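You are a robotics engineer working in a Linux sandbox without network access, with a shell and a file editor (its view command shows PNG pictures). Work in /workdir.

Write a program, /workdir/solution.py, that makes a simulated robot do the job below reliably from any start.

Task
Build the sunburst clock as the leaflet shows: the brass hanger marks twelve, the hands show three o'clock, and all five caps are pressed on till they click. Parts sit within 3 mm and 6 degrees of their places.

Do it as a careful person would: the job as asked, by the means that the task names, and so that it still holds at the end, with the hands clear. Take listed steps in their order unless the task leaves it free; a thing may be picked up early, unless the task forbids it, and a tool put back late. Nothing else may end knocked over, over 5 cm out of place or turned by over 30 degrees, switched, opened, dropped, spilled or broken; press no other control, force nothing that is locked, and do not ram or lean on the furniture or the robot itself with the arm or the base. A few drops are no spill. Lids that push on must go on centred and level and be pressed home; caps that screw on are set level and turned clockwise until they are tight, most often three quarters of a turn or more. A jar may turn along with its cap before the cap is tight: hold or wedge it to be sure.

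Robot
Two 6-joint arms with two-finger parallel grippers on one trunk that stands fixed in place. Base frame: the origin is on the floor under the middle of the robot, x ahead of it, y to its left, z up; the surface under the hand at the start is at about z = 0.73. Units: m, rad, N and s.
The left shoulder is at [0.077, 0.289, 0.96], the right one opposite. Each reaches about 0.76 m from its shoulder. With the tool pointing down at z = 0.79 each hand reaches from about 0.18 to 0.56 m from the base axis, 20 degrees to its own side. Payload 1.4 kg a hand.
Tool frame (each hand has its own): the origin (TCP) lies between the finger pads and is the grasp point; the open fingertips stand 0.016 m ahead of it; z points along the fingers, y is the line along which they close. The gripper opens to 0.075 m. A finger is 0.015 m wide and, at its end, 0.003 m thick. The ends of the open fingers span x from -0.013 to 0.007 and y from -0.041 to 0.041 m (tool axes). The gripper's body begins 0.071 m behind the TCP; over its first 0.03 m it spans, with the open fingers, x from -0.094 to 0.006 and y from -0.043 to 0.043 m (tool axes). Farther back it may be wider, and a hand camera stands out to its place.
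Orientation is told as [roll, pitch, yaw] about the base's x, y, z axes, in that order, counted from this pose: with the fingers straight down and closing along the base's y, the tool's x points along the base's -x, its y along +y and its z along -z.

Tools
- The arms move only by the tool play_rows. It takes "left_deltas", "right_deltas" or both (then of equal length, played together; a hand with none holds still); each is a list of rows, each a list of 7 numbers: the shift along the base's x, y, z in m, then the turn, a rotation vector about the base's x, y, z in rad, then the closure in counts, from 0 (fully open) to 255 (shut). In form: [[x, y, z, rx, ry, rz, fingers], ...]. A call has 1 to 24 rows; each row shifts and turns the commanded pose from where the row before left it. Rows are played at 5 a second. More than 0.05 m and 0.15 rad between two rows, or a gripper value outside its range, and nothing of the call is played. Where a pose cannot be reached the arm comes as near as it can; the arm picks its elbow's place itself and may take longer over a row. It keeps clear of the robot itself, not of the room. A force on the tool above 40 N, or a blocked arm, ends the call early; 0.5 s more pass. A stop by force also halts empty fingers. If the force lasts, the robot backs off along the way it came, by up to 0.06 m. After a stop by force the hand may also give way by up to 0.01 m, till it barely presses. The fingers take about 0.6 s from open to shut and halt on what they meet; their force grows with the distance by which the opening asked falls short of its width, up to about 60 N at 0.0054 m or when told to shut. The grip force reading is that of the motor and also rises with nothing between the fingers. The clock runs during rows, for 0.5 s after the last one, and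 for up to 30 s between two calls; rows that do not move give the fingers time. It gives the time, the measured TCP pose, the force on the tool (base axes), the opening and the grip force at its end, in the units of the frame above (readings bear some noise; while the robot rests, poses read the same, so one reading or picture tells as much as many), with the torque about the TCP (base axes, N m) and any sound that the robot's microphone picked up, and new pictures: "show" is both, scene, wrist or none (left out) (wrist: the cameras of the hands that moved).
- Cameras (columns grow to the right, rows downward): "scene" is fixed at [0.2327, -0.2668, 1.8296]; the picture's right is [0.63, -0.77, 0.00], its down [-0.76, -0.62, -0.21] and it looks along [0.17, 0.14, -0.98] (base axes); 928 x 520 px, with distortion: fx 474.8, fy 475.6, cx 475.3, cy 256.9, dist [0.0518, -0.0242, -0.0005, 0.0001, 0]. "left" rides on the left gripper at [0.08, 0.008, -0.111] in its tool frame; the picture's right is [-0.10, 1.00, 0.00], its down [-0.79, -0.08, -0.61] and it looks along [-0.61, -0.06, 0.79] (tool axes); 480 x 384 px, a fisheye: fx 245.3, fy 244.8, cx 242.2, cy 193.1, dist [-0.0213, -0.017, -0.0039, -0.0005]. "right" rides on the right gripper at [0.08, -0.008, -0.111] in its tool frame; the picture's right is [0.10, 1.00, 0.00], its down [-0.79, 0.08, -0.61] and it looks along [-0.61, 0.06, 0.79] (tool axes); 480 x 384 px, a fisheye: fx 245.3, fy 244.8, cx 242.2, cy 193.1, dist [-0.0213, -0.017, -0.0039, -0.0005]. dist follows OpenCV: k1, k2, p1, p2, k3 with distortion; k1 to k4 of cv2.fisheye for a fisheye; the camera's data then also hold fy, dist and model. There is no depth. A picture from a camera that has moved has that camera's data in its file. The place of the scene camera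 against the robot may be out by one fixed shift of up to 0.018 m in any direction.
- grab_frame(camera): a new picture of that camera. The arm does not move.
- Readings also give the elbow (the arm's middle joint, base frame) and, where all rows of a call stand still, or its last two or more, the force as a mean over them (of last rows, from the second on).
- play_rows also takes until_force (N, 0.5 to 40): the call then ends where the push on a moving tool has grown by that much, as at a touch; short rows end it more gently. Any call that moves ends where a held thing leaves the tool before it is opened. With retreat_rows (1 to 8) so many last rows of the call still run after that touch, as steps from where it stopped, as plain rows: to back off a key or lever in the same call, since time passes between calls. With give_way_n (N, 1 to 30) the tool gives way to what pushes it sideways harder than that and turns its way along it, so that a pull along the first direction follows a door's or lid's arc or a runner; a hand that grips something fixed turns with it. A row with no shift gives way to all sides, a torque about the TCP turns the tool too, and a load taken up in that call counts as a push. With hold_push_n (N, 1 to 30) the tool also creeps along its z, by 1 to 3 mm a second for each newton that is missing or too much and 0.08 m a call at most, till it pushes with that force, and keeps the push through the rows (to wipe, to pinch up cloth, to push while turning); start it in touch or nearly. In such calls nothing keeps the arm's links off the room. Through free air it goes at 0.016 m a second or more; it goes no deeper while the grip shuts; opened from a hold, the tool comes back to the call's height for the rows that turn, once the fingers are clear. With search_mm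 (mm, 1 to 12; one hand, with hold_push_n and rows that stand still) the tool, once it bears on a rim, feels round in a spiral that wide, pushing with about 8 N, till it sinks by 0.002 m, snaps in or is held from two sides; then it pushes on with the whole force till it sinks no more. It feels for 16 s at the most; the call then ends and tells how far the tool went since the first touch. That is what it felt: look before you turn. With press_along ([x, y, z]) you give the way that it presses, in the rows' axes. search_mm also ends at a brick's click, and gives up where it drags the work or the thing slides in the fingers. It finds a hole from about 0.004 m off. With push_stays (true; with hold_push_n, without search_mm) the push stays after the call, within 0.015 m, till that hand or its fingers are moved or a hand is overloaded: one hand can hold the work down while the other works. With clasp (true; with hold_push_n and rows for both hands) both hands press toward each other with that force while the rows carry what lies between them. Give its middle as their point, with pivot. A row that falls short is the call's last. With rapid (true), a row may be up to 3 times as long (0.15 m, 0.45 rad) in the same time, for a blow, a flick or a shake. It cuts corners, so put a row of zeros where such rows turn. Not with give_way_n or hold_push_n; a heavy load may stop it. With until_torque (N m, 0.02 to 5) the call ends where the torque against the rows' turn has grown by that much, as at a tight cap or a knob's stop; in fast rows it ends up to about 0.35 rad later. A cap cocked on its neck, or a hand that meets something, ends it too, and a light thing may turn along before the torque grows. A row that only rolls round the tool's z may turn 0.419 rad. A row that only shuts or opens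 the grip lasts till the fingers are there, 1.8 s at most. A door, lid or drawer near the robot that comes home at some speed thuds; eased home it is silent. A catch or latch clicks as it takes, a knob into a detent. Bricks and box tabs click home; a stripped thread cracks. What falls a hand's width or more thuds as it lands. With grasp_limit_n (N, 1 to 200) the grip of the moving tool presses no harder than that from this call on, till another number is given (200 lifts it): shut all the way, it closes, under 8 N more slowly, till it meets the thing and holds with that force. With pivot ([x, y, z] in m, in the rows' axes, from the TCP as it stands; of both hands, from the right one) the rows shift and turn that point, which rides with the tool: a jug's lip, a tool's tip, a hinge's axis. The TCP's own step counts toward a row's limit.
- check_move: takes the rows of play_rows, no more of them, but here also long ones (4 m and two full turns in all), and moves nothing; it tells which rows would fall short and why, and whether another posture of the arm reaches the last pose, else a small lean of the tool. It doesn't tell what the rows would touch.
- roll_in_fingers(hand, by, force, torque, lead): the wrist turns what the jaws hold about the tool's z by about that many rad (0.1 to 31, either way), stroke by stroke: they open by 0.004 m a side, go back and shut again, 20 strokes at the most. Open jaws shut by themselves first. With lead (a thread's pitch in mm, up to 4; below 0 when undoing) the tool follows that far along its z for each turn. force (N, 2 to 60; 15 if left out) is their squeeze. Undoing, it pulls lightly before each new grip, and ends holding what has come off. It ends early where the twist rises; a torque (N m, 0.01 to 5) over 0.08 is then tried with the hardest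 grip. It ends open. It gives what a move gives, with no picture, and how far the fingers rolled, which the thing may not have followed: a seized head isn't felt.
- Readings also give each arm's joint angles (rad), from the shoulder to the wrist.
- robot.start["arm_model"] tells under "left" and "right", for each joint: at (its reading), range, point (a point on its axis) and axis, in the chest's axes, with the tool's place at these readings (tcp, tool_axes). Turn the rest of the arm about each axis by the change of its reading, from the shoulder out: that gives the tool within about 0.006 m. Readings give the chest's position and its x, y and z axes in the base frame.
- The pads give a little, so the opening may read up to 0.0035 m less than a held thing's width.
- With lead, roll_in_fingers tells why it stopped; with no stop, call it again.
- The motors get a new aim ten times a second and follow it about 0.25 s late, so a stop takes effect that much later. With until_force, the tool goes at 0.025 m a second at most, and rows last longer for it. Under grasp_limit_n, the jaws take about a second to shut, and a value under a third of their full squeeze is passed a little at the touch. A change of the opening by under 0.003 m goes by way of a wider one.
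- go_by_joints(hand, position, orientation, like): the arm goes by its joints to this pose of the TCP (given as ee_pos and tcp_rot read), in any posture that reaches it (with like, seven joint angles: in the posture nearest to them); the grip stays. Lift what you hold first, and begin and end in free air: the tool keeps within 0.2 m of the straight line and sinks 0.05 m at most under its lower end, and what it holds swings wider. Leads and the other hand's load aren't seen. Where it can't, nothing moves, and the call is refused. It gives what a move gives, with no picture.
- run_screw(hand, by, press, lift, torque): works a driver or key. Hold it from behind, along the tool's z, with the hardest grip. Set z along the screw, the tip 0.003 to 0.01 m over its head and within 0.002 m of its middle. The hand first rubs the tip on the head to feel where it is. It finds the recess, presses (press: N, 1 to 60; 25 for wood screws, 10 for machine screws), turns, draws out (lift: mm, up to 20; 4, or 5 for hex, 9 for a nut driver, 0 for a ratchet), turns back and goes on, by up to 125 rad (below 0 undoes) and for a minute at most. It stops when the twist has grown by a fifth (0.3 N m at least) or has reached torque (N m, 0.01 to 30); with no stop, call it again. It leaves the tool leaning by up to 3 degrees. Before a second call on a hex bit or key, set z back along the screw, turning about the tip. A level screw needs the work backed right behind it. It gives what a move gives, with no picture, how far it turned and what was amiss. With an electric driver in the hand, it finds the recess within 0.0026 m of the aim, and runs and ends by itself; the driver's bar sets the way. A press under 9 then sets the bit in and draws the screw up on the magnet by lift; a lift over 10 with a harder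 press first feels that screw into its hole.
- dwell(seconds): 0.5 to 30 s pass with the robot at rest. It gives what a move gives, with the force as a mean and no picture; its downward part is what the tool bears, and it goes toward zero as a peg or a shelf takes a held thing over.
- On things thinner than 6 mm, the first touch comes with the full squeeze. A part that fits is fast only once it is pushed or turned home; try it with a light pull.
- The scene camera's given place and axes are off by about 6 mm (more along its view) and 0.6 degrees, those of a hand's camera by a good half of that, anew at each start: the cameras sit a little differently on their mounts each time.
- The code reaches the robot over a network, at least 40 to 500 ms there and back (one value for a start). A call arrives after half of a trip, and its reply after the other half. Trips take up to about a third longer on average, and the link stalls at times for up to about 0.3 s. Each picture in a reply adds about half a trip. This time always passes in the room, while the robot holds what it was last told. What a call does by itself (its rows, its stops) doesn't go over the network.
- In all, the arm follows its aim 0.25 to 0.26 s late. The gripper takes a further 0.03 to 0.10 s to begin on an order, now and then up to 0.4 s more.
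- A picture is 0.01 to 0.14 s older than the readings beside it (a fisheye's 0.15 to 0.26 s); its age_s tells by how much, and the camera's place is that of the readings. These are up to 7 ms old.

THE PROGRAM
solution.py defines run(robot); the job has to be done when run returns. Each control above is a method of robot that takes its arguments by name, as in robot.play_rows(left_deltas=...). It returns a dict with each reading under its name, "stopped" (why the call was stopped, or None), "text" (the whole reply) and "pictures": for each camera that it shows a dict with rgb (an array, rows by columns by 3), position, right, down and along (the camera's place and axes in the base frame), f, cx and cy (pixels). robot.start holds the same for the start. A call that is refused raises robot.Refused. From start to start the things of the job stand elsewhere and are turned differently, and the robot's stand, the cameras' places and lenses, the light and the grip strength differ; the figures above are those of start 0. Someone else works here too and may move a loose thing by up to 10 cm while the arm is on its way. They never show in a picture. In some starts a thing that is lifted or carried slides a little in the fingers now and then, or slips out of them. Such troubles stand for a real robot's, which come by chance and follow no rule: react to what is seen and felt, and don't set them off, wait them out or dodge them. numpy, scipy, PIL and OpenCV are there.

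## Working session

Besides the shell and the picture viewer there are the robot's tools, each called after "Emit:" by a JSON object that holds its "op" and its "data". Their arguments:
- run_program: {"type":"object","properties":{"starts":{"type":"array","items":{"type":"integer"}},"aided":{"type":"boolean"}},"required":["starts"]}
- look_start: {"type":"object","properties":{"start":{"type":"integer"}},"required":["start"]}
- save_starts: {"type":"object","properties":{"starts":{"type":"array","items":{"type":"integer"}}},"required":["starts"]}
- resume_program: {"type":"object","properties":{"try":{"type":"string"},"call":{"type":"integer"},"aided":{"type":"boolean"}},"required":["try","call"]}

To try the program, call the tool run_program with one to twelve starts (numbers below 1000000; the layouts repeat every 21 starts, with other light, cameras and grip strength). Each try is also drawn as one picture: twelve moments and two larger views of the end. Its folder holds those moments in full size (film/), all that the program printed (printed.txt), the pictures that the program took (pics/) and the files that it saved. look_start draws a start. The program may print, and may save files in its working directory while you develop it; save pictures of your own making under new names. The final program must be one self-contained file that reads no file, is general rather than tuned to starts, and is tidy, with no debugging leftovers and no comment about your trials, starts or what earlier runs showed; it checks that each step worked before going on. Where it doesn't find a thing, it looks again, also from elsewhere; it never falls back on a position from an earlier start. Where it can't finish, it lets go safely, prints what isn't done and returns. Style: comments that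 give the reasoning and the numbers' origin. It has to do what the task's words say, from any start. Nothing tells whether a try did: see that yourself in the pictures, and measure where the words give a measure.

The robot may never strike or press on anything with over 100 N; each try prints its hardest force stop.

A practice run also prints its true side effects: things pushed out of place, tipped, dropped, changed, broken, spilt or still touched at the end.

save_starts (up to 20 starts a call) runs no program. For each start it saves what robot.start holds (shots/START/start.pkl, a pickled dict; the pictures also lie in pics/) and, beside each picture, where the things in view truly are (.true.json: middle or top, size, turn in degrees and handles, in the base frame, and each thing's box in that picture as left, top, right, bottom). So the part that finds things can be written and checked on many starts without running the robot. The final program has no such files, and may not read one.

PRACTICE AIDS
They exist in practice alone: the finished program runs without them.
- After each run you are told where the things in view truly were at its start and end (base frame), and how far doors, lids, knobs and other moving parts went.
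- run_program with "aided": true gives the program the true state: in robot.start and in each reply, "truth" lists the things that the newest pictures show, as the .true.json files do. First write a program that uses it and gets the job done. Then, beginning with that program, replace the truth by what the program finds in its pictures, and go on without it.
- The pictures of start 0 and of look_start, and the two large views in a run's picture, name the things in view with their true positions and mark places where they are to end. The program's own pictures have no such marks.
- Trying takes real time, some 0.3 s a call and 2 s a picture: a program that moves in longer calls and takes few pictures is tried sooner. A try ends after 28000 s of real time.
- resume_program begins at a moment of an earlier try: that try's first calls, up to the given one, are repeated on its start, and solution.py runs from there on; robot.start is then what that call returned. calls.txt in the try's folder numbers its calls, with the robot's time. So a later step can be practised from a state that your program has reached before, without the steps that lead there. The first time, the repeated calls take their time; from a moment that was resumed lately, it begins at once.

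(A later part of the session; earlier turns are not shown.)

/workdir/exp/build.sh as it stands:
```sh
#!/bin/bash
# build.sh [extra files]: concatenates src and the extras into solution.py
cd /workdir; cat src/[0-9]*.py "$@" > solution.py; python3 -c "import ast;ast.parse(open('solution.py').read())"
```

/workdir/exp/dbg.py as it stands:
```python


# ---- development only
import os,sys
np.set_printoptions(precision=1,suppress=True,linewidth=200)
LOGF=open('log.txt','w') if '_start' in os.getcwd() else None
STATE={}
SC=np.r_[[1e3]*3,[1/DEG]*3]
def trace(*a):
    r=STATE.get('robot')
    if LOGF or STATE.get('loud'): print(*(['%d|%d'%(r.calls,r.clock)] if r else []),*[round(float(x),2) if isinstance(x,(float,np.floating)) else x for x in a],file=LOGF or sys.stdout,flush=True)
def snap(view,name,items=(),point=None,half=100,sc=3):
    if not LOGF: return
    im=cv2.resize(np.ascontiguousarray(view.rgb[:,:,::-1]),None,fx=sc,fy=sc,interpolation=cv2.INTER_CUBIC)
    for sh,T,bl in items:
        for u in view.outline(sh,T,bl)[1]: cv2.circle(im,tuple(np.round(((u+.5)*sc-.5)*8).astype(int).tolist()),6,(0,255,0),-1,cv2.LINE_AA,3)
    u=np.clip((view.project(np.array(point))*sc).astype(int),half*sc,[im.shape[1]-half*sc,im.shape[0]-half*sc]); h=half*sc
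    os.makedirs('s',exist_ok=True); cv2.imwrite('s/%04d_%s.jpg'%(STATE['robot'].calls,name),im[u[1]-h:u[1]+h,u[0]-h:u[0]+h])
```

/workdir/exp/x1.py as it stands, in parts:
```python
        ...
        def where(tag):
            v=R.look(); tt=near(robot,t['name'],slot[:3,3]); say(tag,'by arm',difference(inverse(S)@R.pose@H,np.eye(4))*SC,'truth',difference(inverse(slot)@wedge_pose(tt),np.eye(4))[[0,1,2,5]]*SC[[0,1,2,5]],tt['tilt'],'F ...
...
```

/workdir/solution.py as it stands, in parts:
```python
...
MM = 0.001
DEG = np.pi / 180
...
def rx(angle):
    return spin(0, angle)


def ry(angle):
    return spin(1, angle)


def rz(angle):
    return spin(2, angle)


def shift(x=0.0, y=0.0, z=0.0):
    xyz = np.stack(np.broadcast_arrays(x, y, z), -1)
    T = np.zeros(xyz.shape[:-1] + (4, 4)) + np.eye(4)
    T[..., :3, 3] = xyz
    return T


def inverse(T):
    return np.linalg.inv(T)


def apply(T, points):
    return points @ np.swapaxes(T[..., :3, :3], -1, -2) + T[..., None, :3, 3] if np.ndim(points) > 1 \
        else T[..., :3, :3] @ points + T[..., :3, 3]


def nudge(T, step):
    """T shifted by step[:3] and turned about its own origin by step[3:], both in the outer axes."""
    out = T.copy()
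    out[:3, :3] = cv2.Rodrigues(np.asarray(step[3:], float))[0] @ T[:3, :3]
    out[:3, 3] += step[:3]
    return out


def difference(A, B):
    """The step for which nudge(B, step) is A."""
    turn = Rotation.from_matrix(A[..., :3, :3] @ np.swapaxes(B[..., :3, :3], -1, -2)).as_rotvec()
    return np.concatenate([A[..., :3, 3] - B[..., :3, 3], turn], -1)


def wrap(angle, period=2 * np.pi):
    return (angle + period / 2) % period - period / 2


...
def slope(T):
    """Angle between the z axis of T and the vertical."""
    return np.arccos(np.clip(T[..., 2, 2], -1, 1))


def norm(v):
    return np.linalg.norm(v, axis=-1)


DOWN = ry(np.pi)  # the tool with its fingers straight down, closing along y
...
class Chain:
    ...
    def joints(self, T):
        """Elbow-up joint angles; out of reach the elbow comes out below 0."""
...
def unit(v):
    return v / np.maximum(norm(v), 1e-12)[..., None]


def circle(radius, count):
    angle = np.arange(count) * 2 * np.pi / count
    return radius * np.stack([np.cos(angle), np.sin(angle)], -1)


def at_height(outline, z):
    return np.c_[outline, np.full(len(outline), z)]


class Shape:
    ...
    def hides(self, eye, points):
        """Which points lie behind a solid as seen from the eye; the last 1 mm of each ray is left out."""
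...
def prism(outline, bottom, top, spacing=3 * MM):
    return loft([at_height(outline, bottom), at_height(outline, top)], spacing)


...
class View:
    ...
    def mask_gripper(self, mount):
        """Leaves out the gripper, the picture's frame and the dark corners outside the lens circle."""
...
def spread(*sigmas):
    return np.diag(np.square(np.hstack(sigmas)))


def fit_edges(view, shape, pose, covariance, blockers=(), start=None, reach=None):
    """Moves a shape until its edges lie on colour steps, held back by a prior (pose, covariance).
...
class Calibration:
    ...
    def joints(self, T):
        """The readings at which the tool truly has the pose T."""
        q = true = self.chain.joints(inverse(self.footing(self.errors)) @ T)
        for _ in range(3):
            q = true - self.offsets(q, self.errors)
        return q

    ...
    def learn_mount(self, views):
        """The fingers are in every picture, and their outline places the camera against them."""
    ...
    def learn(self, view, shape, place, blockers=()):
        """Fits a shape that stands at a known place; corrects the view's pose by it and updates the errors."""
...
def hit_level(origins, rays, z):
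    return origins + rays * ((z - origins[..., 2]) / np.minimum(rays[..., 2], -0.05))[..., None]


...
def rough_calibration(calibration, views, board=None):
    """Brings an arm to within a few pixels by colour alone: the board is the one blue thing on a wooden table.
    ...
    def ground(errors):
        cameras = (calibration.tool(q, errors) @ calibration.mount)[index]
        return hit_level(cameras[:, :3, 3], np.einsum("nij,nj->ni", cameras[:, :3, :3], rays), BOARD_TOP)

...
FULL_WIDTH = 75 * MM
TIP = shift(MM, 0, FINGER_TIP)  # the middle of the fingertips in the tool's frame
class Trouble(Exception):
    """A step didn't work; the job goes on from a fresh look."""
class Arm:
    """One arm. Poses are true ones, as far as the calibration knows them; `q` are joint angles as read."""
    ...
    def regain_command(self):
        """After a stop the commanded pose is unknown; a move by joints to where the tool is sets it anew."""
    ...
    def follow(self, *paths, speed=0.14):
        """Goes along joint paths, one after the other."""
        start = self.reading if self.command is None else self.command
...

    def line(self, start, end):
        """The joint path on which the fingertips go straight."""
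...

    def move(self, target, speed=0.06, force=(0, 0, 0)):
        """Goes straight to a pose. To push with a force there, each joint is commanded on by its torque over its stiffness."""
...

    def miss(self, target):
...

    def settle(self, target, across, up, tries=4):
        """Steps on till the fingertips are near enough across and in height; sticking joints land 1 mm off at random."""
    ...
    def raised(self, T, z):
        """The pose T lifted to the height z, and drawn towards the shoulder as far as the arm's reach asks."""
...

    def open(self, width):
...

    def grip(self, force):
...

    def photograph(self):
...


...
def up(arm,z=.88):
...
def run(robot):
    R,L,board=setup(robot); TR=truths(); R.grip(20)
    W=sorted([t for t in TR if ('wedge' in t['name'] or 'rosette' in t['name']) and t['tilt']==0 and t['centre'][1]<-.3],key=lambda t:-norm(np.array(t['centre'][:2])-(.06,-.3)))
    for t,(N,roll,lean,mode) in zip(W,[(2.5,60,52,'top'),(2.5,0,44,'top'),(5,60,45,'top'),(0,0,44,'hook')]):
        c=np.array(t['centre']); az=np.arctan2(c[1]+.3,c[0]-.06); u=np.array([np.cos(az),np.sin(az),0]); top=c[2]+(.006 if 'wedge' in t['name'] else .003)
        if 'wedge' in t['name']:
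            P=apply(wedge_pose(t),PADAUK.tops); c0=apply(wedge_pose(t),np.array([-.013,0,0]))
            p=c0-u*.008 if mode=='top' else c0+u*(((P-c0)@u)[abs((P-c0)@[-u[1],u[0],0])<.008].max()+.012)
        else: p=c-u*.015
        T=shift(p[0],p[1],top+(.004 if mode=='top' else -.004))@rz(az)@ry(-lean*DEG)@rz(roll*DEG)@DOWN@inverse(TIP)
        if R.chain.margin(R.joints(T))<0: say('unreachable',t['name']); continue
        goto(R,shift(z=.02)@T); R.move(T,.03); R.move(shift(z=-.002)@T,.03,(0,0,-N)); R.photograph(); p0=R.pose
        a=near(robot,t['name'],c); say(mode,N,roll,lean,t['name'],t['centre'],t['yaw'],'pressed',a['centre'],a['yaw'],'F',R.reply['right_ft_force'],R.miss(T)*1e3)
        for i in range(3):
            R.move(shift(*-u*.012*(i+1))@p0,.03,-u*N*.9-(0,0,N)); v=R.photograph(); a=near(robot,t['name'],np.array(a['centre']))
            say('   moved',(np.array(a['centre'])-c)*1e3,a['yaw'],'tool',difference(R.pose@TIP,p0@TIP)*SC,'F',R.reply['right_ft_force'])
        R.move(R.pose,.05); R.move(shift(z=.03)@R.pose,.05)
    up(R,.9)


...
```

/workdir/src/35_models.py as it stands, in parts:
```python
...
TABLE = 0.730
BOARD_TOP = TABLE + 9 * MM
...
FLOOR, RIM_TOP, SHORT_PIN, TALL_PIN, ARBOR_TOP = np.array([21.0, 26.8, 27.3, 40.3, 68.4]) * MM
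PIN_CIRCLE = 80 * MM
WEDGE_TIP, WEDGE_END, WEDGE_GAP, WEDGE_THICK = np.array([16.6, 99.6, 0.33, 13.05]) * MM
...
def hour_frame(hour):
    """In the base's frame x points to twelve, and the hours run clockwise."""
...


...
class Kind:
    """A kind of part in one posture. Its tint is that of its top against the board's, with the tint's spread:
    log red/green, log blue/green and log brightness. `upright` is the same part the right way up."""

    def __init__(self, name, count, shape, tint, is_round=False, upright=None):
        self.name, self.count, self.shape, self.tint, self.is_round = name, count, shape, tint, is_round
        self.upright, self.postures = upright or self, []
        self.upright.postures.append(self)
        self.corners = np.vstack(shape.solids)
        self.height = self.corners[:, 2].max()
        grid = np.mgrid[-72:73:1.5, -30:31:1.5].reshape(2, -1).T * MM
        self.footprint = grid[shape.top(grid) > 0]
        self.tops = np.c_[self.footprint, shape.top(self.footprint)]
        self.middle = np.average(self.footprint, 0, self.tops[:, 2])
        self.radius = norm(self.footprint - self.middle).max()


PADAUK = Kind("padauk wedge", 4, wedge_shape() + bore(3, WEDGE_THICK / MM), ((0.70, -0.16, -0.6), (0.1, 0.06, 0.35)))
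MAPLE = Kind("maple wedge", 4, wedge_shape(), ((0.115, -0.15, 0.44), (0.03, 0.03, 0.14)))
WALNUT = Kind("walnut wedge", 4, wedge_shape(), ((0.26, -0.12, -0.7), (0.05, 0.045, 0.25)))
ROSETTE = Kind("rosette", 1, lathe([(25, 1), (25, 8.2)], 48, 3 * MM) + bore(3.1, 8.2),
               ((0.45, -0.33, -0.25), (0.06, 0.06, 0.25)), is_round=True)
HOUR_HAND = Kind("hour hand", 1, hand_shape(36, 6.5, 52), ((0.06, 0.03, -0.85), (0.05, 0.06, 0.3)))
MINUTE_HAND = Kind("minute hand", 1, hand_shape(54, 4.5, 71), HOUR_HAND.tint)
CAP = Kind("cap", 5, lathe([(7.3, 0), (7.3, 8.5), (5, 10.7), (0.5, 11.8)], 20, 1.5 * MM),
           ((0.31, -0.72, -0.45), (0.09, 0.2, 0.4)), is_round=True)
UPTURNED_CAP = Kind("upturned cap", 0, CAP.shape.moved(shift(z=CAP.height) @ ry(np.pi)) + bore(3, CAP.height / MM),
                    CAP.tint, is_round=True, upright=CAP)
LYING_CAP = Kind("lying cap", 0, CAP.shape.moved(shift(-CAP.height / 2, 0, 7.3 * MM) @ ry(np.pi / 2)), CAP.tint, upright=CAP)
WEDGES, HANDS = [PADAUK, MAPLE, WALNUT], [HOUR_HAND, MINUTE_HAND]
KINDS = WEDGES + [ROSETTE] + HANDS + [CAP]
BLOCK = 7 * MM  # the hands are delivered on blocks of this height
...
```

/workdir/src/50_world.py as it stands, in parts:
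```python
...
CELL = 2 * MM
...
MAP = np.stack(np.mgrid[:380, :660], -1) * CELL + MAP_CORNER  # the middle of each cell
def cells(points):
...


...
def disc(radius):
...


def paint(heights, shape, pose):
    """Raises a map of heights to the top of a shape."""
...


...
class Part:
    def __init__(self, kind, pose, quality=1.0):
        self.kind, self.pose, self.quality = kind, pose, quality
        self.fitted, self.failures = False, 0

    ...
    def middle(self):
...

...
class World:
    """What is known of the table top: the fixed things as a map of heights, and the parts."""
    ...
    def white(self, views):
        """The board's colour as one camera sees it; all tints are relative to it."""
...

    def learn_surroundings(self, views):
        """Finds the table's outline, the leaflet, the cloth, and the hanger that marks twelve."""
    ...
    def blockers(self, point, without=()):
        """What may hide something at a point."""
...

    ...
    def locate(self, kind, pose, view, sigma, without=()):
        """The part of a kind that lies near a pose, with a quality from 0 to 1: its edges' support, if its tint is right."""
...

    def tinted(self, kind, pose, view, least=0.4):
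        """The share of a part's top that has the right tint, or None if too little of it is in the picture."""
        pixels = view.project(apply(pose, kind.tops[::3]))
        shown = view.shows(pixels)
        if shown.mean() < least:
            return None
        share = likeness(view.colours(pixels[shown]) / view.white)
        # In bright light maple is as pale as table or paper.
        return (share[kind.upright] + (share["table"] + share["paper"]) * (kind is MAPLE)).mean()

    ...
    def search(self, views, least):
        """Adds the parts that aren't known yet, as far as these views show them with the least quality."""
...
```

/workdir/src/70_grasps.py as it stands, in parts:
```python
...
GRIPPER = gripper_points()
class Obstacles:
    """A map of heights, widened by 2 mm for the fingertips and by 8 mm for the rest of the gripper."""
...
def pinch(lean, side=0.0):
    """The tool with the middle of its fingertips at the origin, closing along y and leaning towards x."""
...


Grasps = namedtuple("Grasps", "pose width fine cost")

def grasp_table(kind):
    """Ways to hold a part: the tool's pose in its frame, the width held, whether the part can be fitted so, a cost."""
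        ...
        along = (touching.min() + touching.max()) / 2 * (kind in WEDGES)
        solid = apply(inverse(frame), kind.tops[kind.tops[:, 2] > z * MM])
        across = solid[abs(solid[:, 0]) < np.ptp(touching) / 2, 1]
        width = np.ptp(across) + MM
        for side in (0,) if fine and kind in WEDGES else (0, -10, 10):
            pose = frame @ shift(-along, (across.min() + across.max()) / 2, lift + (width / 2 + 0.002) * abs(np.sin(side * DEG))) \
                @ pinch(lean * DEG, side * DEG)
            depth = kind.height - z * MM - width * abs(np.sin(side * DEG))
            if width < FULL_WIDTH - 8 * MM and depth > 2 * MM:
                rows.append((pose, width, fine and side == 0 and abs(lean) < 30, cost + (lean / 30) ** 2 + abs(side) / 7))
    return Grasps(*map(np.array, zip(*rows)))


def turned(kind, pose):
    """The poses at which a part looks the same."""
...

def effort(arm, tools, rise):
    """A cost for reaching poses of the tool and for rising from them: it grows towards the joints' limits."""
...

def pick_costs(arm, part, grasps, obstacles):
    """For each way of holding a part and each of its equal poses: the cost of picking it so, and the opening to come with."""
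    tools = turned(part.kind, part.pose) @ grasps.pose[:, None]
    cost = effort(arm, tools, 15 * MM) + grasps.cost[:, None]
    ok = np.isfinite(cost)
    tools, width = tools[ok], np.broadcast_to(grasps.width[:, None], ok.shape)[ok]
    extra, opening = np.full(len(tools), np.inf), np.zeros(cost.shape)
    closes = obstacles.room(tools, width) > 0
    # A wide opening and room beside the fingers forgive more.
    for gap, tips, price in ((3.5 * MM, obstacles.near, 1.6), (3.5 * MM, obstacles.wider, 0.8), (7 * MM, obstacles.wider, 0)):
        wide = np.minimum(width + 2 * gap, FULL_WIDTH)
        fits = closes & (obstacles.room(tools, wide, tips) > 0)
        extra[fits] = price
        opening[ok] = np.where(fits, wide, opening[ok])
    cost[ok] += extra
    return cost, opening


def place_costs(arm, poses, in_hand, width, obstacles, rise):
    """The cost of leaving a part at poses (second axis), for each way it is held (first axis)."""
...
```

```bash
cd /workdir
python3 - <<'E'
p='/workdir/src/70_grasps.py'; s=open(p).read()
s=s.replace('''            if width < FULL_WIDTH - 8 * MM and depth > 2 * MM:
                rows.append((pose, width, fine and side == 0 and abs(lean) < 30, cost + (lean / 30) ** 2 + abs(side) / 7))
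''','''            if kind is kind.upright:
                suits, price = abs(lean) < 30, (lean / 30) ** 2
            else:
                suits, price = not -25 < lean < 35 and tipped(inverse(pose))[2, :3] @ kind.crown > kind.crown[2] + 0.5, 0
            if width < FULL_WIDTH - 8 * MM and depth > 2 * MM:
                rows.append((pose, width, fine and side == 0 and suits, cost + price + abs(side) / 7))
''')
s=s.replace('''Grasps = namedtuple''','''def tipped(in_hand):
    """A held part's orientation once the tool has gone from one end of its lean to the other, about 70 degrees."""
    leans_out = inverse(in_hand)[2, 0] < 0
    return pinch((-26 if leans_out else 45) * DEG) @ in_hand


Grasps = namedtuple''')
s+='''

def touch_poses(arm, point):
    """Poses at which the shut fingertips touch a level surface at a point, with a cost that grows with their lean."""
    lean, roll = np.array(list(product(range(0, 60, 5), range(-90, 91, 30)))).T * DEG
    outward = point[:2] - arm.chain.root[:2]
    tools = rz(np.arctan2(outward[1], outward[0])) @ ry(-lean) @ rz(roll) @ DOWN
    tips = apply(tools, GRIPPER[GRIPPER[:, 2] == GRIPPER[:, 2].max(), :3])
    lowest = np.exp(-(tips[..., 2:] - tips[..., 2:].min(1, keepdims=True)) / (0.3 * MM))
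    return shift(*(point - (tips * lowest).sum(1) / lowest.sum(1)).T) @ tools, (lean / 0.7) ** 2
'''
open(p,'w').write(s)
p='/workdir/src/35_models.py'; s=open(p).read()
s=s.replace('''log red/green, log blue/green and log brightness. `upright` is the same part the right way up."""

    def __init__(self, name, count, shape, tint, is_round=False, upright=None):''','''log red/green, log blue/green and log brightness. `upright` is the same part the right way up, and
    `crown` the direction in which that one's top points here."""

    def __init__(self, name, count, shape, tint, is_round=False, upright=None, crown=(0, 0, 1)):''')
s=s.replace("self.upright, self.postures = upright or self, []","self.upright, self.crown, self.postures = upright or self, np.array(crown), []")
s=s.replace("CAP.tint, is_round=True, upright=CAP)","CAP.tint, is_round=True, upright=CAP, crown=(0, 0, -1))")
s=s.replace("@ ry(np.pi / 2)), CAP.tint, upright=CAP)","@ ry(np.pi / 2)),\n                 CAP.tint, upright=CAP, crown=(1, 0, 0))")
open(p,'w').write(s)
p='/workdir/src/50_world.py'; s=open(p).read()
s=s.replace("self.fitted, self.failures = False, 0","self.fitted, self.moves, self.tried = False, 0, []")
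s=s.replace('''    def tinted(self''','''    def relocate(self, part, view):
        """A known part as a close view shows it. Its place is searched more widely, and a cap is tried in every posture."""
        centre = shift(*part.middle[:2], part.pose[2, 3])
        found = [self.locate(part.kind, part.pose, view, 2.5 * MM, [part])]
        if found[0].quality < 0.62:
            found += [self.locate(part.kind, shift(*step) @ part.pose, view, 2.5 * MM, [part]) for step in circle(5 * MM, 5)]
        best = max(found, key=lambda seen: seen.quality)
        if part.kind.upright is CAP:
            centre[:2, 3] = best.middle[:2]
            others = [(kind, turn) for kind in CAP.postures for turn in ([0] if kind.is_round else np.arange(8) * np.pi / 4)]
            found = [self.locate(kind, centre @ rz(turn), view, 1.5 * MM, [part]) for kind, turn in others]
            trace("   postures", np.array([best.quality * 100] + [seen.quality * 100 for seen in found]))  #DBG
            best = max([best] + found, key=lambda seen: seen.quality + 0.03 * (seen.kind is part.kind) + 0.05 * seen.kind.is_round)
        return best

    def forget_moved(self, view, blockers):
        """Drops the loose parts whose places are plainly empty in a view."""
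        eye = view.pose[:3, 3]
        for part in [part for part in self.parts if not part.fitted]:
            sight = eye - part.middle
            if norm(sight) < 0.3 and sight[2] > 0.6 * norm(sight) and part.kind.upright is not CAP:
                share = self.tinted(part.kind, part.pose, view, 0.9)
                hidden = any(shape.hides(apply(inverse(place), eye), apply(inverse(place), part.middle[None]))[0]
                             for shape, place in blockers + self.blockers(part.middle, [part]))
                if share is not None and share < 0.15 and not hidden:
                    trace("   gone", part.kind.name, part.middle * 1e3)  #DBG
                    self.parts.remove(part)

    def tinted(self''')
open(p,'w').write(s)
E
cat > src/80_job.py <<'E'


# ---------------------------------------------------------------- the job

# Places to look from, about each shoulder: azimuth towards the other arm, radius, height over the table, lean, roll, tilt.
SURVEY = {"right": [(22, 0.36, 0.19, 12, 0, 0), (25, 0.40, 0.17, 12, 60, 0), (42, 0.44, 0.17, 15, 80, 0), (40, 0.27, 0.17, 0, 25, 0),
                    (5, 0.24, 0.17, -5, 0, 0), (-30, 0.24, 0.17, -5, 0, 0), (-62, 0.26, 0.17, 0, -25, 0), (-62, 0.45, 0.17, 15, -70, 0),
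                    (-42, 0.49, 0.16, 22, -60, 0), (-20, 0.50, 0.15, 25, -50, 0), (-12, 0.50, 0.15, 25, 50, 0),
                    (8, 0.50, 0.15, 25, 60, 0), (25, 0.44, 0.13, 10, -50, 15)],
          "left": [(40, 0.38, 0.19, 15, 0, 0), (50, 0.42, 0.17, 15, 45, 0), (52, 0.46, 0.15, 20, -30, -12), (30, 0.50, 0.15, 25, -50, 0),
                   (18, 0.50, 0.15, 25, 55, 0), (-5, 0.47, 0.17, 20, 55, 0), (-5, 0.27, 0.17, 0, 0, 0), (30, 0.24, 0.17, -5, 0, 0)]}
PARKED = (-35, 0.28, 0.2, 0, 0, 0)

# A part's place on the clock; `pin` is how far its pin or the arbor reaches above its underside there.
Goal = namedtuple("Goal", "name pose pin")


def leaflet_steps(clock):
    """The kinds in the leaflet's order, each with its places."""
    def on_pins(hours, seat, top):
        return [Goal(f"at {hour or 12}", clock @ hour_frame(hour) @ shift(PIN_CIRCLE, 0, seat), top - seat) for hour in hours]

    def on_arbor(hour, seat):
        return [Goal("on the arbor", clock @ hour_frame(hour) @ shift(z=seat * MM), ARBOR_TOP - seat * MM)]

    return [(PADAUK, on_pins((0, 3, 6, 9), FLOOR, TALL_PIN)), (MAPLE, on_pins((1, 4, 7, 10), FLOOR, SHORT_PIN)),
            (WALNUT, on_pins((2, 5, 8, 11), FLOOR, SHORT_PIN)), (CAP, on_pins((0, 3, 6, 9), FLOOR + WEDGE_THICK, TALL_PIN)),
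            (ROSETTE, on_arbor(0, 34)), (HOUR_HAND, on_arbor(3, 44)), (MINUTE_HAND, on_arbor(0, 53)), (CAP, on_arbor(0, 62))]


def about_shoulder(arm, azimuth, radius, height, lean, roll, tilt):
    inward = DEG if arm.side == "right" else -DEG
    return shift(*arm.chain.root[:2]) @ rz(azimuth * inward) @ shift(radius, 0, TABLE + height) \
        @ ry(-lean * DEG) @ rx(tilt * inward) @ rz(roll * inward) @ DOWN


class Load:
    """A part in the fingers: its pose in the tool's frame as it was gripped, and as it was last seen."""

    def __init__(self, part, in_hand, width, fine):
        self.part, self.kind, self.width, self.fine = part, part.kind, width, fine
        self.gripped = self.in_hand = in_hand

    def tool_for(self, pose):
        return pose @ inverse(self.in_hand)


Plan = namedtuple("Plan", "cost part arm grasp width opening fine direct")


class Builder:
    """Surveys the table and then fits part after part. The right arm fits, since the base stands before it;
    a part that it can't take in a grasp that suits the clock is first laid out afresh by either arm."""

    def __init__(self, robot):
        self.arms = [Arm(robot, "right"), Arm(robot, "left")]
        self.fitter, self.active = self.arms[0], None
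        self.world = self.load = None
        self.tables = {kind: grasp_table(kind) for upright in KINDS for kind in upright.postures}
        self.last_place = np.zeros(3)

    # ------------------------------------------------------------ looking

    def survey(self):
        """Calibrates each arm on the board and the base, and maps the table from the same pictures."""
        board, views = None, []
        for arm in self.arms:
            arm.regain_command()
        for arm, other in (self.arms, self.arms[::-1]):
            other.follow(np.linspace(other.q, other.joints(about_shoulder(other, *PARKED)), 30), speed=0.2)
            own = []
            for place in SURVEY[arm.side]:
                arm.follow(np.linspace(arm.q, arm.chain.joints(about_shoulder(arm, *place)), 30), speed=0.2)
                own.append(arm.photograph())
            calibration = arm.calibration
            calibration.learn_mount(own[:7])
            for view in own:
                view.mask_gripper(calibration.mount)
            board = rough_calibration(calibration, own, board)
            self.world = self.world or World(board)
            for _ in range(2):
                calibration.covariance = calibration.basis @ calibration.basis.T
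                fits = [calibration.learn(view, self.world.landmarks, board, [(self.world.landmarks, board)]) for view in own]
            trace("calibrated", arm.side, calibration.errors[3:9] / DEG, np.array([fit.support if fit else 0 for fit in fits]))  #DBG
            arm.white = self.world.white(own)
            for view in own:
                view.white = arm.white
            views += own
            self.active = arm
        self.world.learn_surroundings(views)
        self.world.search(views, 0.35)

    def look(self, arm):
        """Takes a picture, places the arm by the board and the base in it, and measures how the load sits in the fingers."""
        view, world, load = arm.photograph(), self.world, self.load
        held = [(load.kind.shape, arm.pose @ load.in_hand)] if load else []
        fit = arm.calibration.learn(view, world.landmarks, world.board, world.blockers(arm.pose[:3, 3]) + held)
        before = arm.pose  #DBG
        arm.correction = view.pose @ inverse(arm.calibration.tool(view.q) @ arm.calibration.mount)
        trace("    look", fit and round(fit.support, 2), fit and fit.count, difference(arm.correction @ before, before) * SC)  #DBG
        known = len(world.parts)
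        world.forget_moved(view, held)
        if load:
            self.measure_load(arm, view)
        elif len(world.parts) < known:
            world.search([view], 0.55)
        return view

    def measure_load(self, arm, view):
        load, tool = self.load, arm.pose
        axes = np.kron(np.eye(2), tool[:3, :3])

        def fit_from(in_hand, scale):
            # The pads fix a part across their faces far better than along them.
            prior = axes @ spread(np.array([1.5, 0.7, 1]) * MM * scale, np.array([1.2, 2.5, 1.5]) * DEG * scale) @ axes.T
            return fit_edges(view, load.kind.shape, tool @ in_hand, prior)

        fits = [fit_from(load.gripped, 1)]
        if fits[0].support < 0.6:
            # The part has slid, swung between the pads, or turned until its sides lie on them.
            upward = inverse(load.gripped)[:3, :3].T[:, 2]
            turns = [(0, 0, 0)] + [(0, a, 0) for a in (-20, -10, 10, 20)] + [upward * a for a in (-36, -24, -12, 12, 24, 36)]
            starts = [load.in_hand] + [inverse(TIP).dot(np.eye(4)) @ load.gripped for _ in ()]
            starts += [TIP @ nudge(np.eye(4), np.r_[0, 0, 0, turn] * DEG) @ inverse(TIP) @ load.gripped for turn in turns]
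            fits += [fit_from(start, 2) for start in starts]
        fit = max(fits, key=lambda fit: fit.support + 0.06 * (fit is fits[0]))
        trace("    load", fits[0].support, fit.support, fit.count, difference(inverse(tool) @ fit.pose, load.gripped) * SC)  #DBG
        snap(view, "load", [(load.kind.shape, fit.pose, ()), (self.world.landmarks, self.world.board, self.world.blockers(tool[:3, 3]) + [(load.kind.shape, fit.pose)])], fit.pose[:3, 3])  #DBG
        if fit.support > 0.35:
            load.in_hand = inverse(tool) @ fit.pose
            if fit is not fits[0]:
                load.gripped = load.in_hand

    def find(self, kind):
        """Looks for a missing part, first from where its last place is best seen."""
        places = [(arm, about_shoulder(arm, *place)) for arm in self.arms for place in SURVEY[arm.side]]

        def remoteness(item):
            camera = item[1] @ item[0].calibration.mount
            return norm(hit_level(camera[:3, 3], camera[:3, 2] - 0.4 * camera[:3, 1], BOARD_TOP) - self.last_place)

        places.sort(key=remoteness)
        views = []
        for arm, place in places[:3] + sorted(places[3:], key=lambda item: item[0] is not places[2][0]):
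            self.travel(arm, place)
            views.append(self.look(arm))
            self.world.search(views[-1:], 0.55)
            if self.loose(kind):
                return
        self.world.search(views, 0.35)
        if not self.loose(kind):
            raise Trouble(f"no loose {kind.name} is to be seen")

    def loose(self, kind):
        return [part for part in self.world.parts if part.kind.upright is kind and not part.fitted]

    # ------------------------------------------------------------ going from place to place

    def travel(self, arm, target):
        """Up, across and down, no higher than needed: a part that slips then has no long way to fall."""
        if self.active is not arm:
            self.park(self.active)
            self.active = arm
        arm.regain_command()
        arm.correction = np.eye(4)
        obstacles, start = Obstacles(self.world.heights()), arm.pose
        carried = apply(self.load.in_hand, self.load.kind.tops[::4] * (1, 1, 0)) if self.load else TIP[None, :3, 3]
        for z in TABLE + np.arange(0.03, 0.25, 0.008):
            ends = np.array([arm.raised(start, z), arm.raised(target, z)])
            poses = arm.calibration.tool(np.linspace(*arm.joints(ends), 60))
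            swing = arm.joints(shift(z=np.linspace(*ends[:, 2, 3], 60) - poses[:, 2, 3]) @ poses)
            swing[:, 2] = np.maximum(swing[:, 2], 0.1)
            poses = arm.calibration.tool(swing)
            points = apply(poses, carried)
            # In motion the arm may hang 1 cm below its path.
            if min(obstacles.room(poses, arm.width, obstacles.far).min(), (points[..., 2] - obstacles.far[cells(points)]).min()) > 0.011:
                break
        paths = [arm.line(start, ends[0]), swing, arm.line(ends[1], target)]
        arm.follow(*[path for path in paths if abs(path[-1] - path[0]).max() > 0.003], speed=0.13 if self.load else 0.18)

    def park(self, arm):
        self.travel(arm, about_shoulder(arm, *PARKED))

    def rise(self, arm, by):
        arm.move(arm.raised(arm.pose, arm.pose[2, 3] + by))

    # ------------------------------------------------------------ choosing

    def fit_costs(self, kind, goals, in_hand, width, obstacles):
        """For each way of holding a part, the costs of its goals, and of each pose that looks the same there."""
        return np.stack([place_costs(self.fitter, shift(z=4.5 * MM * (kind in WEDGES)) @ turned(kind, goal.pose), in_hand, width,
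                                     obstacles, goal.pin + 6 * MM) for goal in goals], 1)

    def grasp_values(self, kind, goals):
        """What remains to be paid after each grasp of a kind, if the part goes on at once."""
        table = self.tables[kind]
        values = np.where(table.fine, 0.0, np.inf)
        if kind is kind.upright and goals:
            obstacles = Obstacles(self.world.heights([part for part in self.world.parts if not part.fitted]))
            values[table.fine] = self.fit_costs(kind, goals, inverse(table.pose[table.fine]), table.width[table.fine], obstacles).min((1, 2))
        return values

    def plan(self, part, goals, without=(), pose=None):
        """The cheapest way to take a part: straight to a goal, or to lay it out afresh, which costs 4 more."""
        table, obstacles = self.tables[part.kind], Obstacles(self.world.heights([part, *without]))
        values, plans = self.grasp_values(part.kind, goals), []
        upright, pose = part.kind is part.kind.upright, part.pose if pose is None else pose
        for arm in self.arms:
            if norm(part.middle[:2] - arm.chain.root[:2]) > 0.8:
                continue
            costs, openings = pick_costs(arm, turned(part.kind, pose), table, obstacles)
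            grasps = turned(part.kind, np.eye(4)) @ table.pose[:, None]
            for other, grasp in part.tried:
                step = difference(grasps, grasp)
                costs += 1.5 * (other is arm) * np.exp(-norm(step[..., 3:]) / 0.25)
            onward = values + (0 if upright else 4) if goals and (arm is self.fitter or not upright) else np.inf + values
            aside = (4 if upright else 8) + 3 * part.moves
            costs += np.minimum(onward, aside)[:, None] + 0.3 * (arm is not self.active)
            n, k = np.unravel_index(costs.argmin(), costs.shape)
            plans.append(Plan(costs[n, k], part, arm, grasps[n, k], table.width[n], openings[n, k], table.fine[n],
                              upright and onward[n] < aside))
        return min(plans, key=lambda plan: plan.cost, default=Plan(np.inf, part, *[None] * 6))

    def advance(self, kind, goals):
        """One move towards fitting a part of a kind; a goal that is reached leaves the list."""
        if not self.loose(kind):
            self.find(kind)
        plans = [self.plan(part, goals) for part in self.loose(kind)]
        plan = min(plans, key=lambda plan: plan.cost + 6 * max(0, 0.5 - plan.part.quality))
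        if np.isinf(plan.cost):
            return self.set_free(max(self.loose(kind), key=lambda part: part.quality - 0.3 * part.moves), goals)
        if self.pick(plan):
            if not (plan.direct and self.fit(goals)):
                self.lay_out(plan.arm, goals)

    def set_free(self, part, goals):
        """A part that no grasp fits is either hemmed in by a neighbour, which is moved, or out of reach and is drawn nearer."""
        for other in self.world.parts:
            if other is not part and not other.fitted and norm(other.middle - part.middle) < 0.11 \
                    and np.isfinite(self.plan(part, goals, [other]).cost):
                plan = self.plan(other, [])
                if np.isfinite(plan.cost):
                    return self.pick(plan) and self.lay_out(plan.arm, [])
        self.drag(part, goals)

    # ------------------------------------------------------------ handling

    def confirm(self, arm, part):
        """Looks at a part from just above it. True if it lies as it was thought to."""
        view = self.look(arm)
        seen = self.world.relocate(part, view)
        step = difference(seen.pose, part.pose)
        trace("   seen", seen.kind.name, seen.quality, step * SC)  #DBG
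        snap(view, "seen", [(seen.kind.shape, seen.pose, ())], part.middle)  #DBG
        self.last_place = part.middle
        if seen.quality < 0.42 or part not in self.world.parts:
            self.world.parts = [other for other in self.world.parts if other is not part]
            self.world.search([view], 0.55)
            return False
        same = seen.kind is part.kind and norm(seen.middle - part.middle) < 6 * MM and norm(step[3:]) < 7 * DEG
        part.kind, part.pose, part.quality = seen.kind, seen.pose, seen.quality
        return same

    def pick(self, plan):
        arm, part = plan.arm, plan.part
        trace("PICK", part.kind.name, part.middle * 1e3, arm.side, "cost", plan.cost, "direct" * int(plan.direct), "fine" * int(plan.fine), "lean", 180 - slope(plan.grasp) / DEG, "turn", wrap(np.arctan2(plan.grasp[0, 1], plan.grasp[1, 1]), np.pi) / DEG, "w", plan.width * 1e3, plan.opening * 1e3)  #DBG
        above = shift(z=part.kind.height + 8 * MM - (plan.grasp @ TIP)[2, 3])
        self.travel(arm, above @ part.pose @ plan.grasp)
        arm.open(plan.opening)
        if not self.confirm(arm, part):
            return False
        part.tried.append((arm, plan.grasp))
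        target = part.pose @ plan.grasp
        arm.settle(shift(z=-5 * MM) @ above @ target, 1.5 * MM, 10 * MM, 2)
        arm.move(target, 0.04)
        arm.settle(target, 1.5 * MM, 0.7 * MM if plan.fine and part.kind in WEDGES else 1.2 * MM, 3)
        arm.grip(40 if part.kind is CAP else 20)
        in_hand = inverse(arm.pose) @ part.pose
        in_hand[1, 3] = inverse(plan.grasp)[1, 3]
        trace("   gripped", arm.width * 1e3, arm.miss(target) * 1e3)  #DBG
        if arm.width < 0.5 * plan.width:
            raise Trouble(f"the fingers missed the {part.kind.name}")
        if part.kind in HANDS:
            paint(self.world.fixed, prism(circle(13 * MM, 12), -BLOCK, 0), part.pose)
        self.world.parts.remove(part)
        self.load = Load(part, in_hand, plan.width, plan.fine)
        self.rise(arm, 18 * MM)
        self.look(arm)
        if arm.width < 0.4 * plan.width:
            raise Trouble(f"the {part.kind.name} was left behind")
        return True

    def release(self, arm, kind, pose):
        """Lets go of the load, which is then taken to lie at a pose."""
        part, width = self.load.part, max(self.load.width, arm.width + 2 * MM)
        arm.move(arm.pose)
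        arm.open(width + 8 * MM)
        part.kind, part.pose, part.tried, self.load = kind, pose, [], None
        self.world.parts.append(part)
        self.rise(arm, 28 * MM)
        return part

    def lay_out(self, arm, goals):
        """Puts the load down on a free, level spot from which the next grasp is easy; a cap is turned towards upright."""
        load, world = self.load, self.world
        kind, rest, result = load.kind, np.eye(4), np.eye(4)
        if load.fine and kind is not kind.upright:
            # Tipped by 70 degrees a cap falls the rest of a quarter turn by itself.
            rest = tipped(load.in_hand)
            corners = apply(rest, kind.corners)
            rest = shift(*-corners[:, :2].mean(0), -corners[:, 2].min()) @ rest
            crown = rest[:3, :3] @ kind.crown
            kind, result = CAP if crown[2] > 0.7 else LYING_CAP, rz(np.arctan2(crown[1], crown[0]))
        heights = world.heights()
        uneven = (heights > world.ground) | ~world.in_play | (world.base_distance < 0.13) | (abs(world.board_depth) < CELL)
        room = cv2.distanceTransform((~uneven).astype(np.uint8), cv2.DIST_L2, 3) * CELL
        spots = np.c_[MAP[::8, ::8].reshape(-1, 2), world.ground[::8, ::8].ravel()][room[::8, ::8].ravel() > 0.02]
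        spots = spots[np.all([abs(norm(spots[:, :2] - one.chain.root[:2]) - 0.42) < 0.16 for one in (arm, self.fitter)], 0)]
        frames = shift(*spots.T)[:, None] @ rz(np.arange(0, 360, 30) * DEG)
        lying = frames @ result @ shift(*-kind.middle)
        spare = room[cells(apply(lying, kind.tops[::6]))].min(-1)
        costs = np.where(spare > 5 * MM, 0.02 / (spare + 1e-6), np.inf) + 2 * norm(spots - arm.pose[:3, 3])[:, None] \
            + 0.5 * (spots[:, 2:] < BOARD_TOP)
        poses, obstacles, ok = frames @ rest @ shift(*-load.kind.middle), Obstacles(heights), np.isfinite(costs)
        costs[ok] += place_costs(arm, poses[ok], load.in_hand[None], load.width, obstacles, 20 * MM)[0]
        table, values = self.tables[kind], self.grasp_values(kind, goals)
        onward, ok = np.full(costs.shape, 10.0), np.isfinite(costs)
        useful = np.isfinite(values)
        onward[ok] = (effort(self.fitter, lying[ok][:, None] @ table.pose[useful], 15 * MM) + (table.cost + values)[useful]).min(1, initial=10)
        costs += onward.min(1, keepdims=True) if kind.is_round else onward
        if not np.isfinite(costs.min(initial=np.inf)):
            raise Trouble(f"there is no room to put down the {kind.name}")
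        best = np.unravel_index(costs.argmin(), costs.shape)
        trace("LAY", kind.name, spots[best[0]] * 1e3, "cost", costs[best], "onward", onward[best], "spare", spare[best] * 1e3)  #DBG
        self.travel(arm, load.tool_for(shift(z=20 * MM) @ poses[best]))
        self.look(arm)
        arm.move(load.tool_for(poses[best]), 0.04)
        arm.settle(load.tool_for(poses[best]), 5 * MM, 1.5 * MM, 2)
        lying = shift(*-arm.miss(load.tool_for(poses[best]))[:2]) @ lying[best]
        part = self.release(arm, kind, lying)
        part.moves += kind is load.kind
        self.last_place = part.middle

    def touch(self, arms, part, point, way, force):
        """Presses the shut fingertips on a part and draws them along a way, or returns False where no arm can."""
        obstacles, best = Obstacles(self.world.heights([part])), (np.inf,)
        for arm in arms:
            tools, costs = touch_poses(arm, point)
            for ends in (shift(z=2 * MM) @ tools, shift(*way[:2], 2 * MM) @ tools):
                costs = costs + effort(arm, ends, 10 * MM) + np.where(obstacles.room(ends, 0.0) > 0, 0, np.inf)
            best = min(best, (costs.min(), arm, tools[costs.argmin()]), key=lambda option: option[0])
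        return best

    def drag(self, part, goals):
        """Draws a part by its top to where it can be gripped. The pads hold better on it than it does on the table."""
        heights = cv2.dilate(self.world.heights([part]), disc(2 * MM))
        underside = apply(part.pose, part.kind.tops[::3] * (1, 1, 0))
        nearest = min(self.arms, key=lambda arm: norm(arm.chain.root[:2] - part.middle[:2]))
        inward = unit(nearest.chain.root[:2] - part.middle[:2])
        options = []
        for direction in at_height(circle(1, 16), 0):
            steps = np.arange(1, 14) * 5 * MM
            points = underside + steps[:, None, None] * direction
            # It may slide on over a step that it already rests on, but not up a new one.
            free = np.cumprod((heights[cells(points)] < np.maximum(points[..., 2], heights[cells(underside)].max()) + MM).all(1)) > 0
            if free[1] and direction[:2] @ inward > -0.1:
                way = steps[free][-1] * direction
                options.append((min(self.plan(part, goals, pose=shift(*way) @ part.pose).cost, 20) - 30 * way[:2] @ inward, way))
        for _, way in sorted(options, key=lambda option: option[0]):
            for nearer in (3 * MM, 10 * MM, 17 * MM):
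                point = apply(part.pose, np.r_[part.kind.middle + nearer * inward @ part.pose[:2, :2], part.kind.height])
                cost, *how = self.touch(self.arms, part, point, way, 0)
                if np.isfinite(cost):
                    trace("DRAG", part.kind.name, part.middle * 1e3, way * 1e3, nearer, cost)  #DBG
                    return self.press(*how, part, 7, way)
        part.moves += 1
        raise Trouble(f"the {part.kind.name} is out of reach")

    def press(self, arm, tool, part, force, way=None):
        on_part = inverse(part.pose) @ tool
        self.travel(arm, shift(z=12 * MM) @ tool)
        arm.grip(20)
        if not part.fitted and not self.confirm(arm, part):
            return
        tool = part.pose @ on_part
        arm.settle(shift(z=5 * MM) @ tool, 1.5 * MM, 3 * MM, 2)
        arm.move(tool, 0.03)
        arm.move(arm.pose, force=(0, 0, -force))
        if way is not None:
            # Wood slides on the table at about two thirds of the load.
            pull, start = force * (0.6 * unit(way) - (0, 0, 1)), arm.pose
            arm.move(start, force=pull * (0.5, 0.5, 1))
            arm.move(shift(*way) @ start, 0.03, pull)
            trace("   dragged", (arm.pose - start)[:3, 3] * 1e3)  #DBG
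            part.pose = shift(*(arm.pose - start)[:2, 3]) @ part.pose
        arm.move(arm.pose)
        self.rise(arm, 25 * MM)
        if way is not None:
            self.confirm(arm, part)

    # ------------------------------------------------------------ fitting

    def bring(self, pose, across, up, tries=4):
        return self.fitter.settle(self.load.tool_for(pose), across, up, tries)

    def height_over(self, pose):
        return (inverse(pose) @ self.fitter.pose @ self.load.in_hand)[2, 3]

    def fit(self, goals):
        """Sets the load on its pin and lets go. False if it is held in a way that suits no goal."""
        arm, load, world = self.fitter, self.load, self.world
        costs = self.fit_costs(load.kind, goals, load.in_hand[None], load.width, Obstacles(world.heights()))[0]
        costs += 0.15 * norm(difference(np.array([load.tool_for(turned(load.kind, goal.pose)) for goal in goals]), arm.pose)[..., 3:])
        if np.isinf(costs.min()):
            return False
        g, k = np.unravel_index(costs.argmin(), costs.shape)
        goal, seat = goals[g], turned(load.kind, goals[g].pose)[k]
        trace("FIT", load.kind.name, goal.name, costs.min())  #DBG
        self.last_place = seat[:3, 3]
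        sides = [np.sign(apply(inverse(seat), part.middle)[1]) for part in world.parts
                 if part.fitted and load.kind in WEDGES and norm(part.pose[:3, 3] - seat[:3, 3]) < 0.05]
        # Beside or between its neighbours a wedge comes down further out, where there is room, and slides in above its pin.
        entry = seat @ shift(8 * MM, -1.5 * MM * sum(sides), WEDGE_THICK) if sides else seat @ shift(z=goal.pin)
        self.travel(arm, load.tool_for(shift(z=6 * MM) @ entry))
        for attempt, aside in enumerate(np.vstack([np.zeros((2, 2)), circle(1.2 * MM, 5), circle(2.2 * MM, 7)])):
            if attempt % 2 == 0:
                self.look(arm)
            if sides and self.height_over(seat) > WEDGE_THICK - 2 * MM and not self.enter_slot(seat, entry, goal.pin):
                continue
            aim = seat @ shift(*aside)
            self.bring(aim @ shift(z=goal.pin + 2 * MM), 0.7 * MM, 1.3 * MM)
            arm.move(load.tool_for(aim @ shift(z=goal.pin - 4.5 * MM)), 0.02)
            sunk = goal.pin - self.height_over(seat)
            trace("   try", aside * 1e3, "sunk", sunk * 1e3, arm.miss(load.tool_for(aim)) * 1e3, arm.reply["right_ft_force"])  #DBG
            if sunk > (1.0 if sides else 2) * MM:
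                break
            arm.move(load.tool_for(aim @ shift(z=goal.pin + 2.5 * MM)), 0.03)
        else:
            self.rise(arm, 20 * MM)
            load.part.moves -= 1
            return False
        if not sides:
            arm.move(load.tool_for(aim), 0.04)
            trace("   down", self.height_over(seat) * 1e3)  #DBG
        if load.kind is CAP:
            for force in (8, 15, 22, 30):
                arm.heard = ""
                arm.move(arm.pose, force=(0, 0, -force))
                trace("   pressed", force, self.height_over(seat) * 1e3, arm.miss(load.tool_for(aim)) * 1e3, arm.reply["right_ft_force"], "click" in arm.heard)  #DBG
                if "click" in arm.heard:
                    break
        part = self.release(arm, load.kind, seat)
        if self.check_seat(part, goal):
            goals.pop(g)
        return True

    def enter_slot(self, seat, entry, pin):
        """Lowers a wedge to between its neighbours' tops and its pin's top, and slides it over the pin."""
        arm, load = self.fitter, self.load
        low = entry @ shift(z=pin + 3 * MM - WEDGE_THICK)
        self.bring(entry @ shift(z=2.5 * MM), 1.2 * MM, 2 * MM)
        arm.move(load.tool_for(low), 0.03)
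        self.bring(low, 3 * MM, 1.2 * MM, 1)
        trace("   slot", self.height_over(seat) * 1e3, arm.miss(load.tool_for(low)) * 1e3)  #DBG
        if self.height_over(seat) > WEDGE_THICK - 1.5 * MM:
            self.rise(arm, 6 * MM)
            return False
        arm.move(load.tool_for(seat @ shift(z=pin + 2.5 * MM)), 0.02)
        self.look(arm)
        return True

    def check_seat(self, part, goal):
        """Whether a part that was let go lies at its goal rather than on top of its pin or its neighbours."""
        world, seat = self.world, part.pose
        view = self.look(self.fitter)
        prior = spread([1.0 * MM] * 3, [0.7 * DEG] * 2, 1e-4 if part.kind.is_round else 2.5 * DEG)
        fit = fit_edges(view, part.kind.shape, seat, prior, world.blockers(seat[:3, 3], [part]))
        perched = world.locate(part.kind, seat, view, 2.5 * MM, [part])
        step = difference(fit.pose, seat)
        trace("   seat", fit.support, step * SC, "tint", world.tinted(part.kind, fit.pose, view), "perched", perched.quality, difference(perched.pose, seat) * SC)  #DBG
        snap(view, "seat", [(part.kind.shape, fit.pose, ())], part.middle)  #DBG
        part.fitted = fit.support > 0.4 and fit.support > perched.quality - 0.02 and norm(step[:3]) < 2.5 * MM
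        part.pose = fit.pose if part.fitted else perched.pose
        return part.fitted

    # ------------------------------------------------------------ all of it

    def recover(self):
        """After trouble: lets go of what is held, at the ground if it is in the air, and gets clear."""
        arm, load, self.load = self.active, self.load, None
        if load and arm.width > 0.4 * load.width:
            corners = apply(arm.pose @ load.in_hand, load.kind.tops * (1, 1, 0))
            arm.move(shift(z=-(corners[:, 2] - self.world.heights()[cells(corners)]).min().clip(0)) @ arm.pose)
        if load:
            self.last_place = arm.pose[:3, 3]
        arm.open(max(arm.width + 10 * MM, 30 * MM))
        self.rise(arm, 35 * MM)
        arm.regain_command()
        self.world.search([self.look(arm)], 0.55)

    def build(self):
        self.survey()
        self.steps = leaflet_steps(self.world.clock)
        for kind, goals in self.steps:
            for _ in range(8 * len(goals) + 8):
                if not goals:
                    break
                try:
                    self.advance(kind, goals)
                except Trouble as trouble:
                    print(trouble)
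                    trace("TROUBLE", trouble)  #DBG
                    self.recover()
            if goals:
                break
        self.park(self.active)
        for kind, goals in self.steps:
            for goal in goals:
                print("Not done:", kind.name, goal.name)


def run(robot):
    Builder(robot).build()
E
python3 - <<'E'
p='/workdir/src/70_grasps.py'; s=open(p).read()
s=s.replace("def pick_costs(arm, part, grasps, obstacles):","def pick_costs(arm, poses, grasps, obstacles):").replace("tools = turned(part.kind, part.pose) @ grasps.pose[:, None]","tools = poses @ grasps.pose[:, None]")
open(p,'w').write(s)
p='/workdir/src/80_job.py'; s=open(p).read()
s=s.replace("starts = [load.in_hand] + [inverse(TIP).dot(np.eye(4)) @ load.gripped for _ in ()]","starts = [load.in_hand]")
open(p,'w').write(s)
E
exp/build.sh exp/dbg.py exp/rec.py; python3 -m pyflakes solution.py 2>&1 | head; grep -n "heard\|sound\|click" -r runs/010_start5/calls.txt | head -3; python3 - <<'E'
import sys; sys.path.insert(0,'/workdir/exp'); import rp
L=rp.load('/workdir/runs/012_start1',False); print(L[30][2]['text'][:900]); print(list(L[30][2]))
E
```

```text
python3.13: No module named pyflakes
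clock: 54.1
left_ee_pos: [0.2871, 0.4635, 0.9524]
left_tcp_rot: [0.017, -0.002, 0.613]
left_ft_force: [1.5, -0.6, 1.1]
left_torque: [-0.01, 0.06, 0.04]
left_width: 0.0751
left_grasp_force: 0.0
left_joint angles: [-0.614, 0.199, 0.0, 1.714, 1.227, 1.588, -0.002]
left_elbow: [0.1191, 0.3421, 1.2191]
right_ee_pos: [0.6523, -0.4666, 0.752]
right_tcp_rot: [-0.724, -0.325, 0.909]
right_ft_force: [5.1, -0.3, -2.9]
right_torque: [-0.03, -0.06, 0.02]
right_width: 0.0
right_grasp_force: 0.0
right_joint angles: [-0.19, 1.103, 0.0, 1.306, -0.044, 1.66, -1.011]
right_elbow: [0.3109, -0.3482, 1.0791]
right joints allow a turn about the tool's z of: [3.142, -1.047]
chest position: [-0.0, 0.0001, 0.9599]
chest axes: [[1.0, 0.0, 0.0], [0.0, 1.0, 0.0], [0.0, 0.0, 1.0]]
['stopped', 'text', 'clock', 'left_ee_pos', 'left_tcp_rot', 'left_ft_force', 'left_torque', 'left_width', 'left_grasp_force', 'left_joint angles', 'left_elbow', 'right_ee_pos', 'right_tcp_rot', 'right_ft_force', 'right_torque', 'right_width', 'right_grasp_force', 'right_joint angles', 'right_elbow', "right joints allow a turn about the tool's z of", 'chest position', 'chest axes', 'truth', 'pictures']
```

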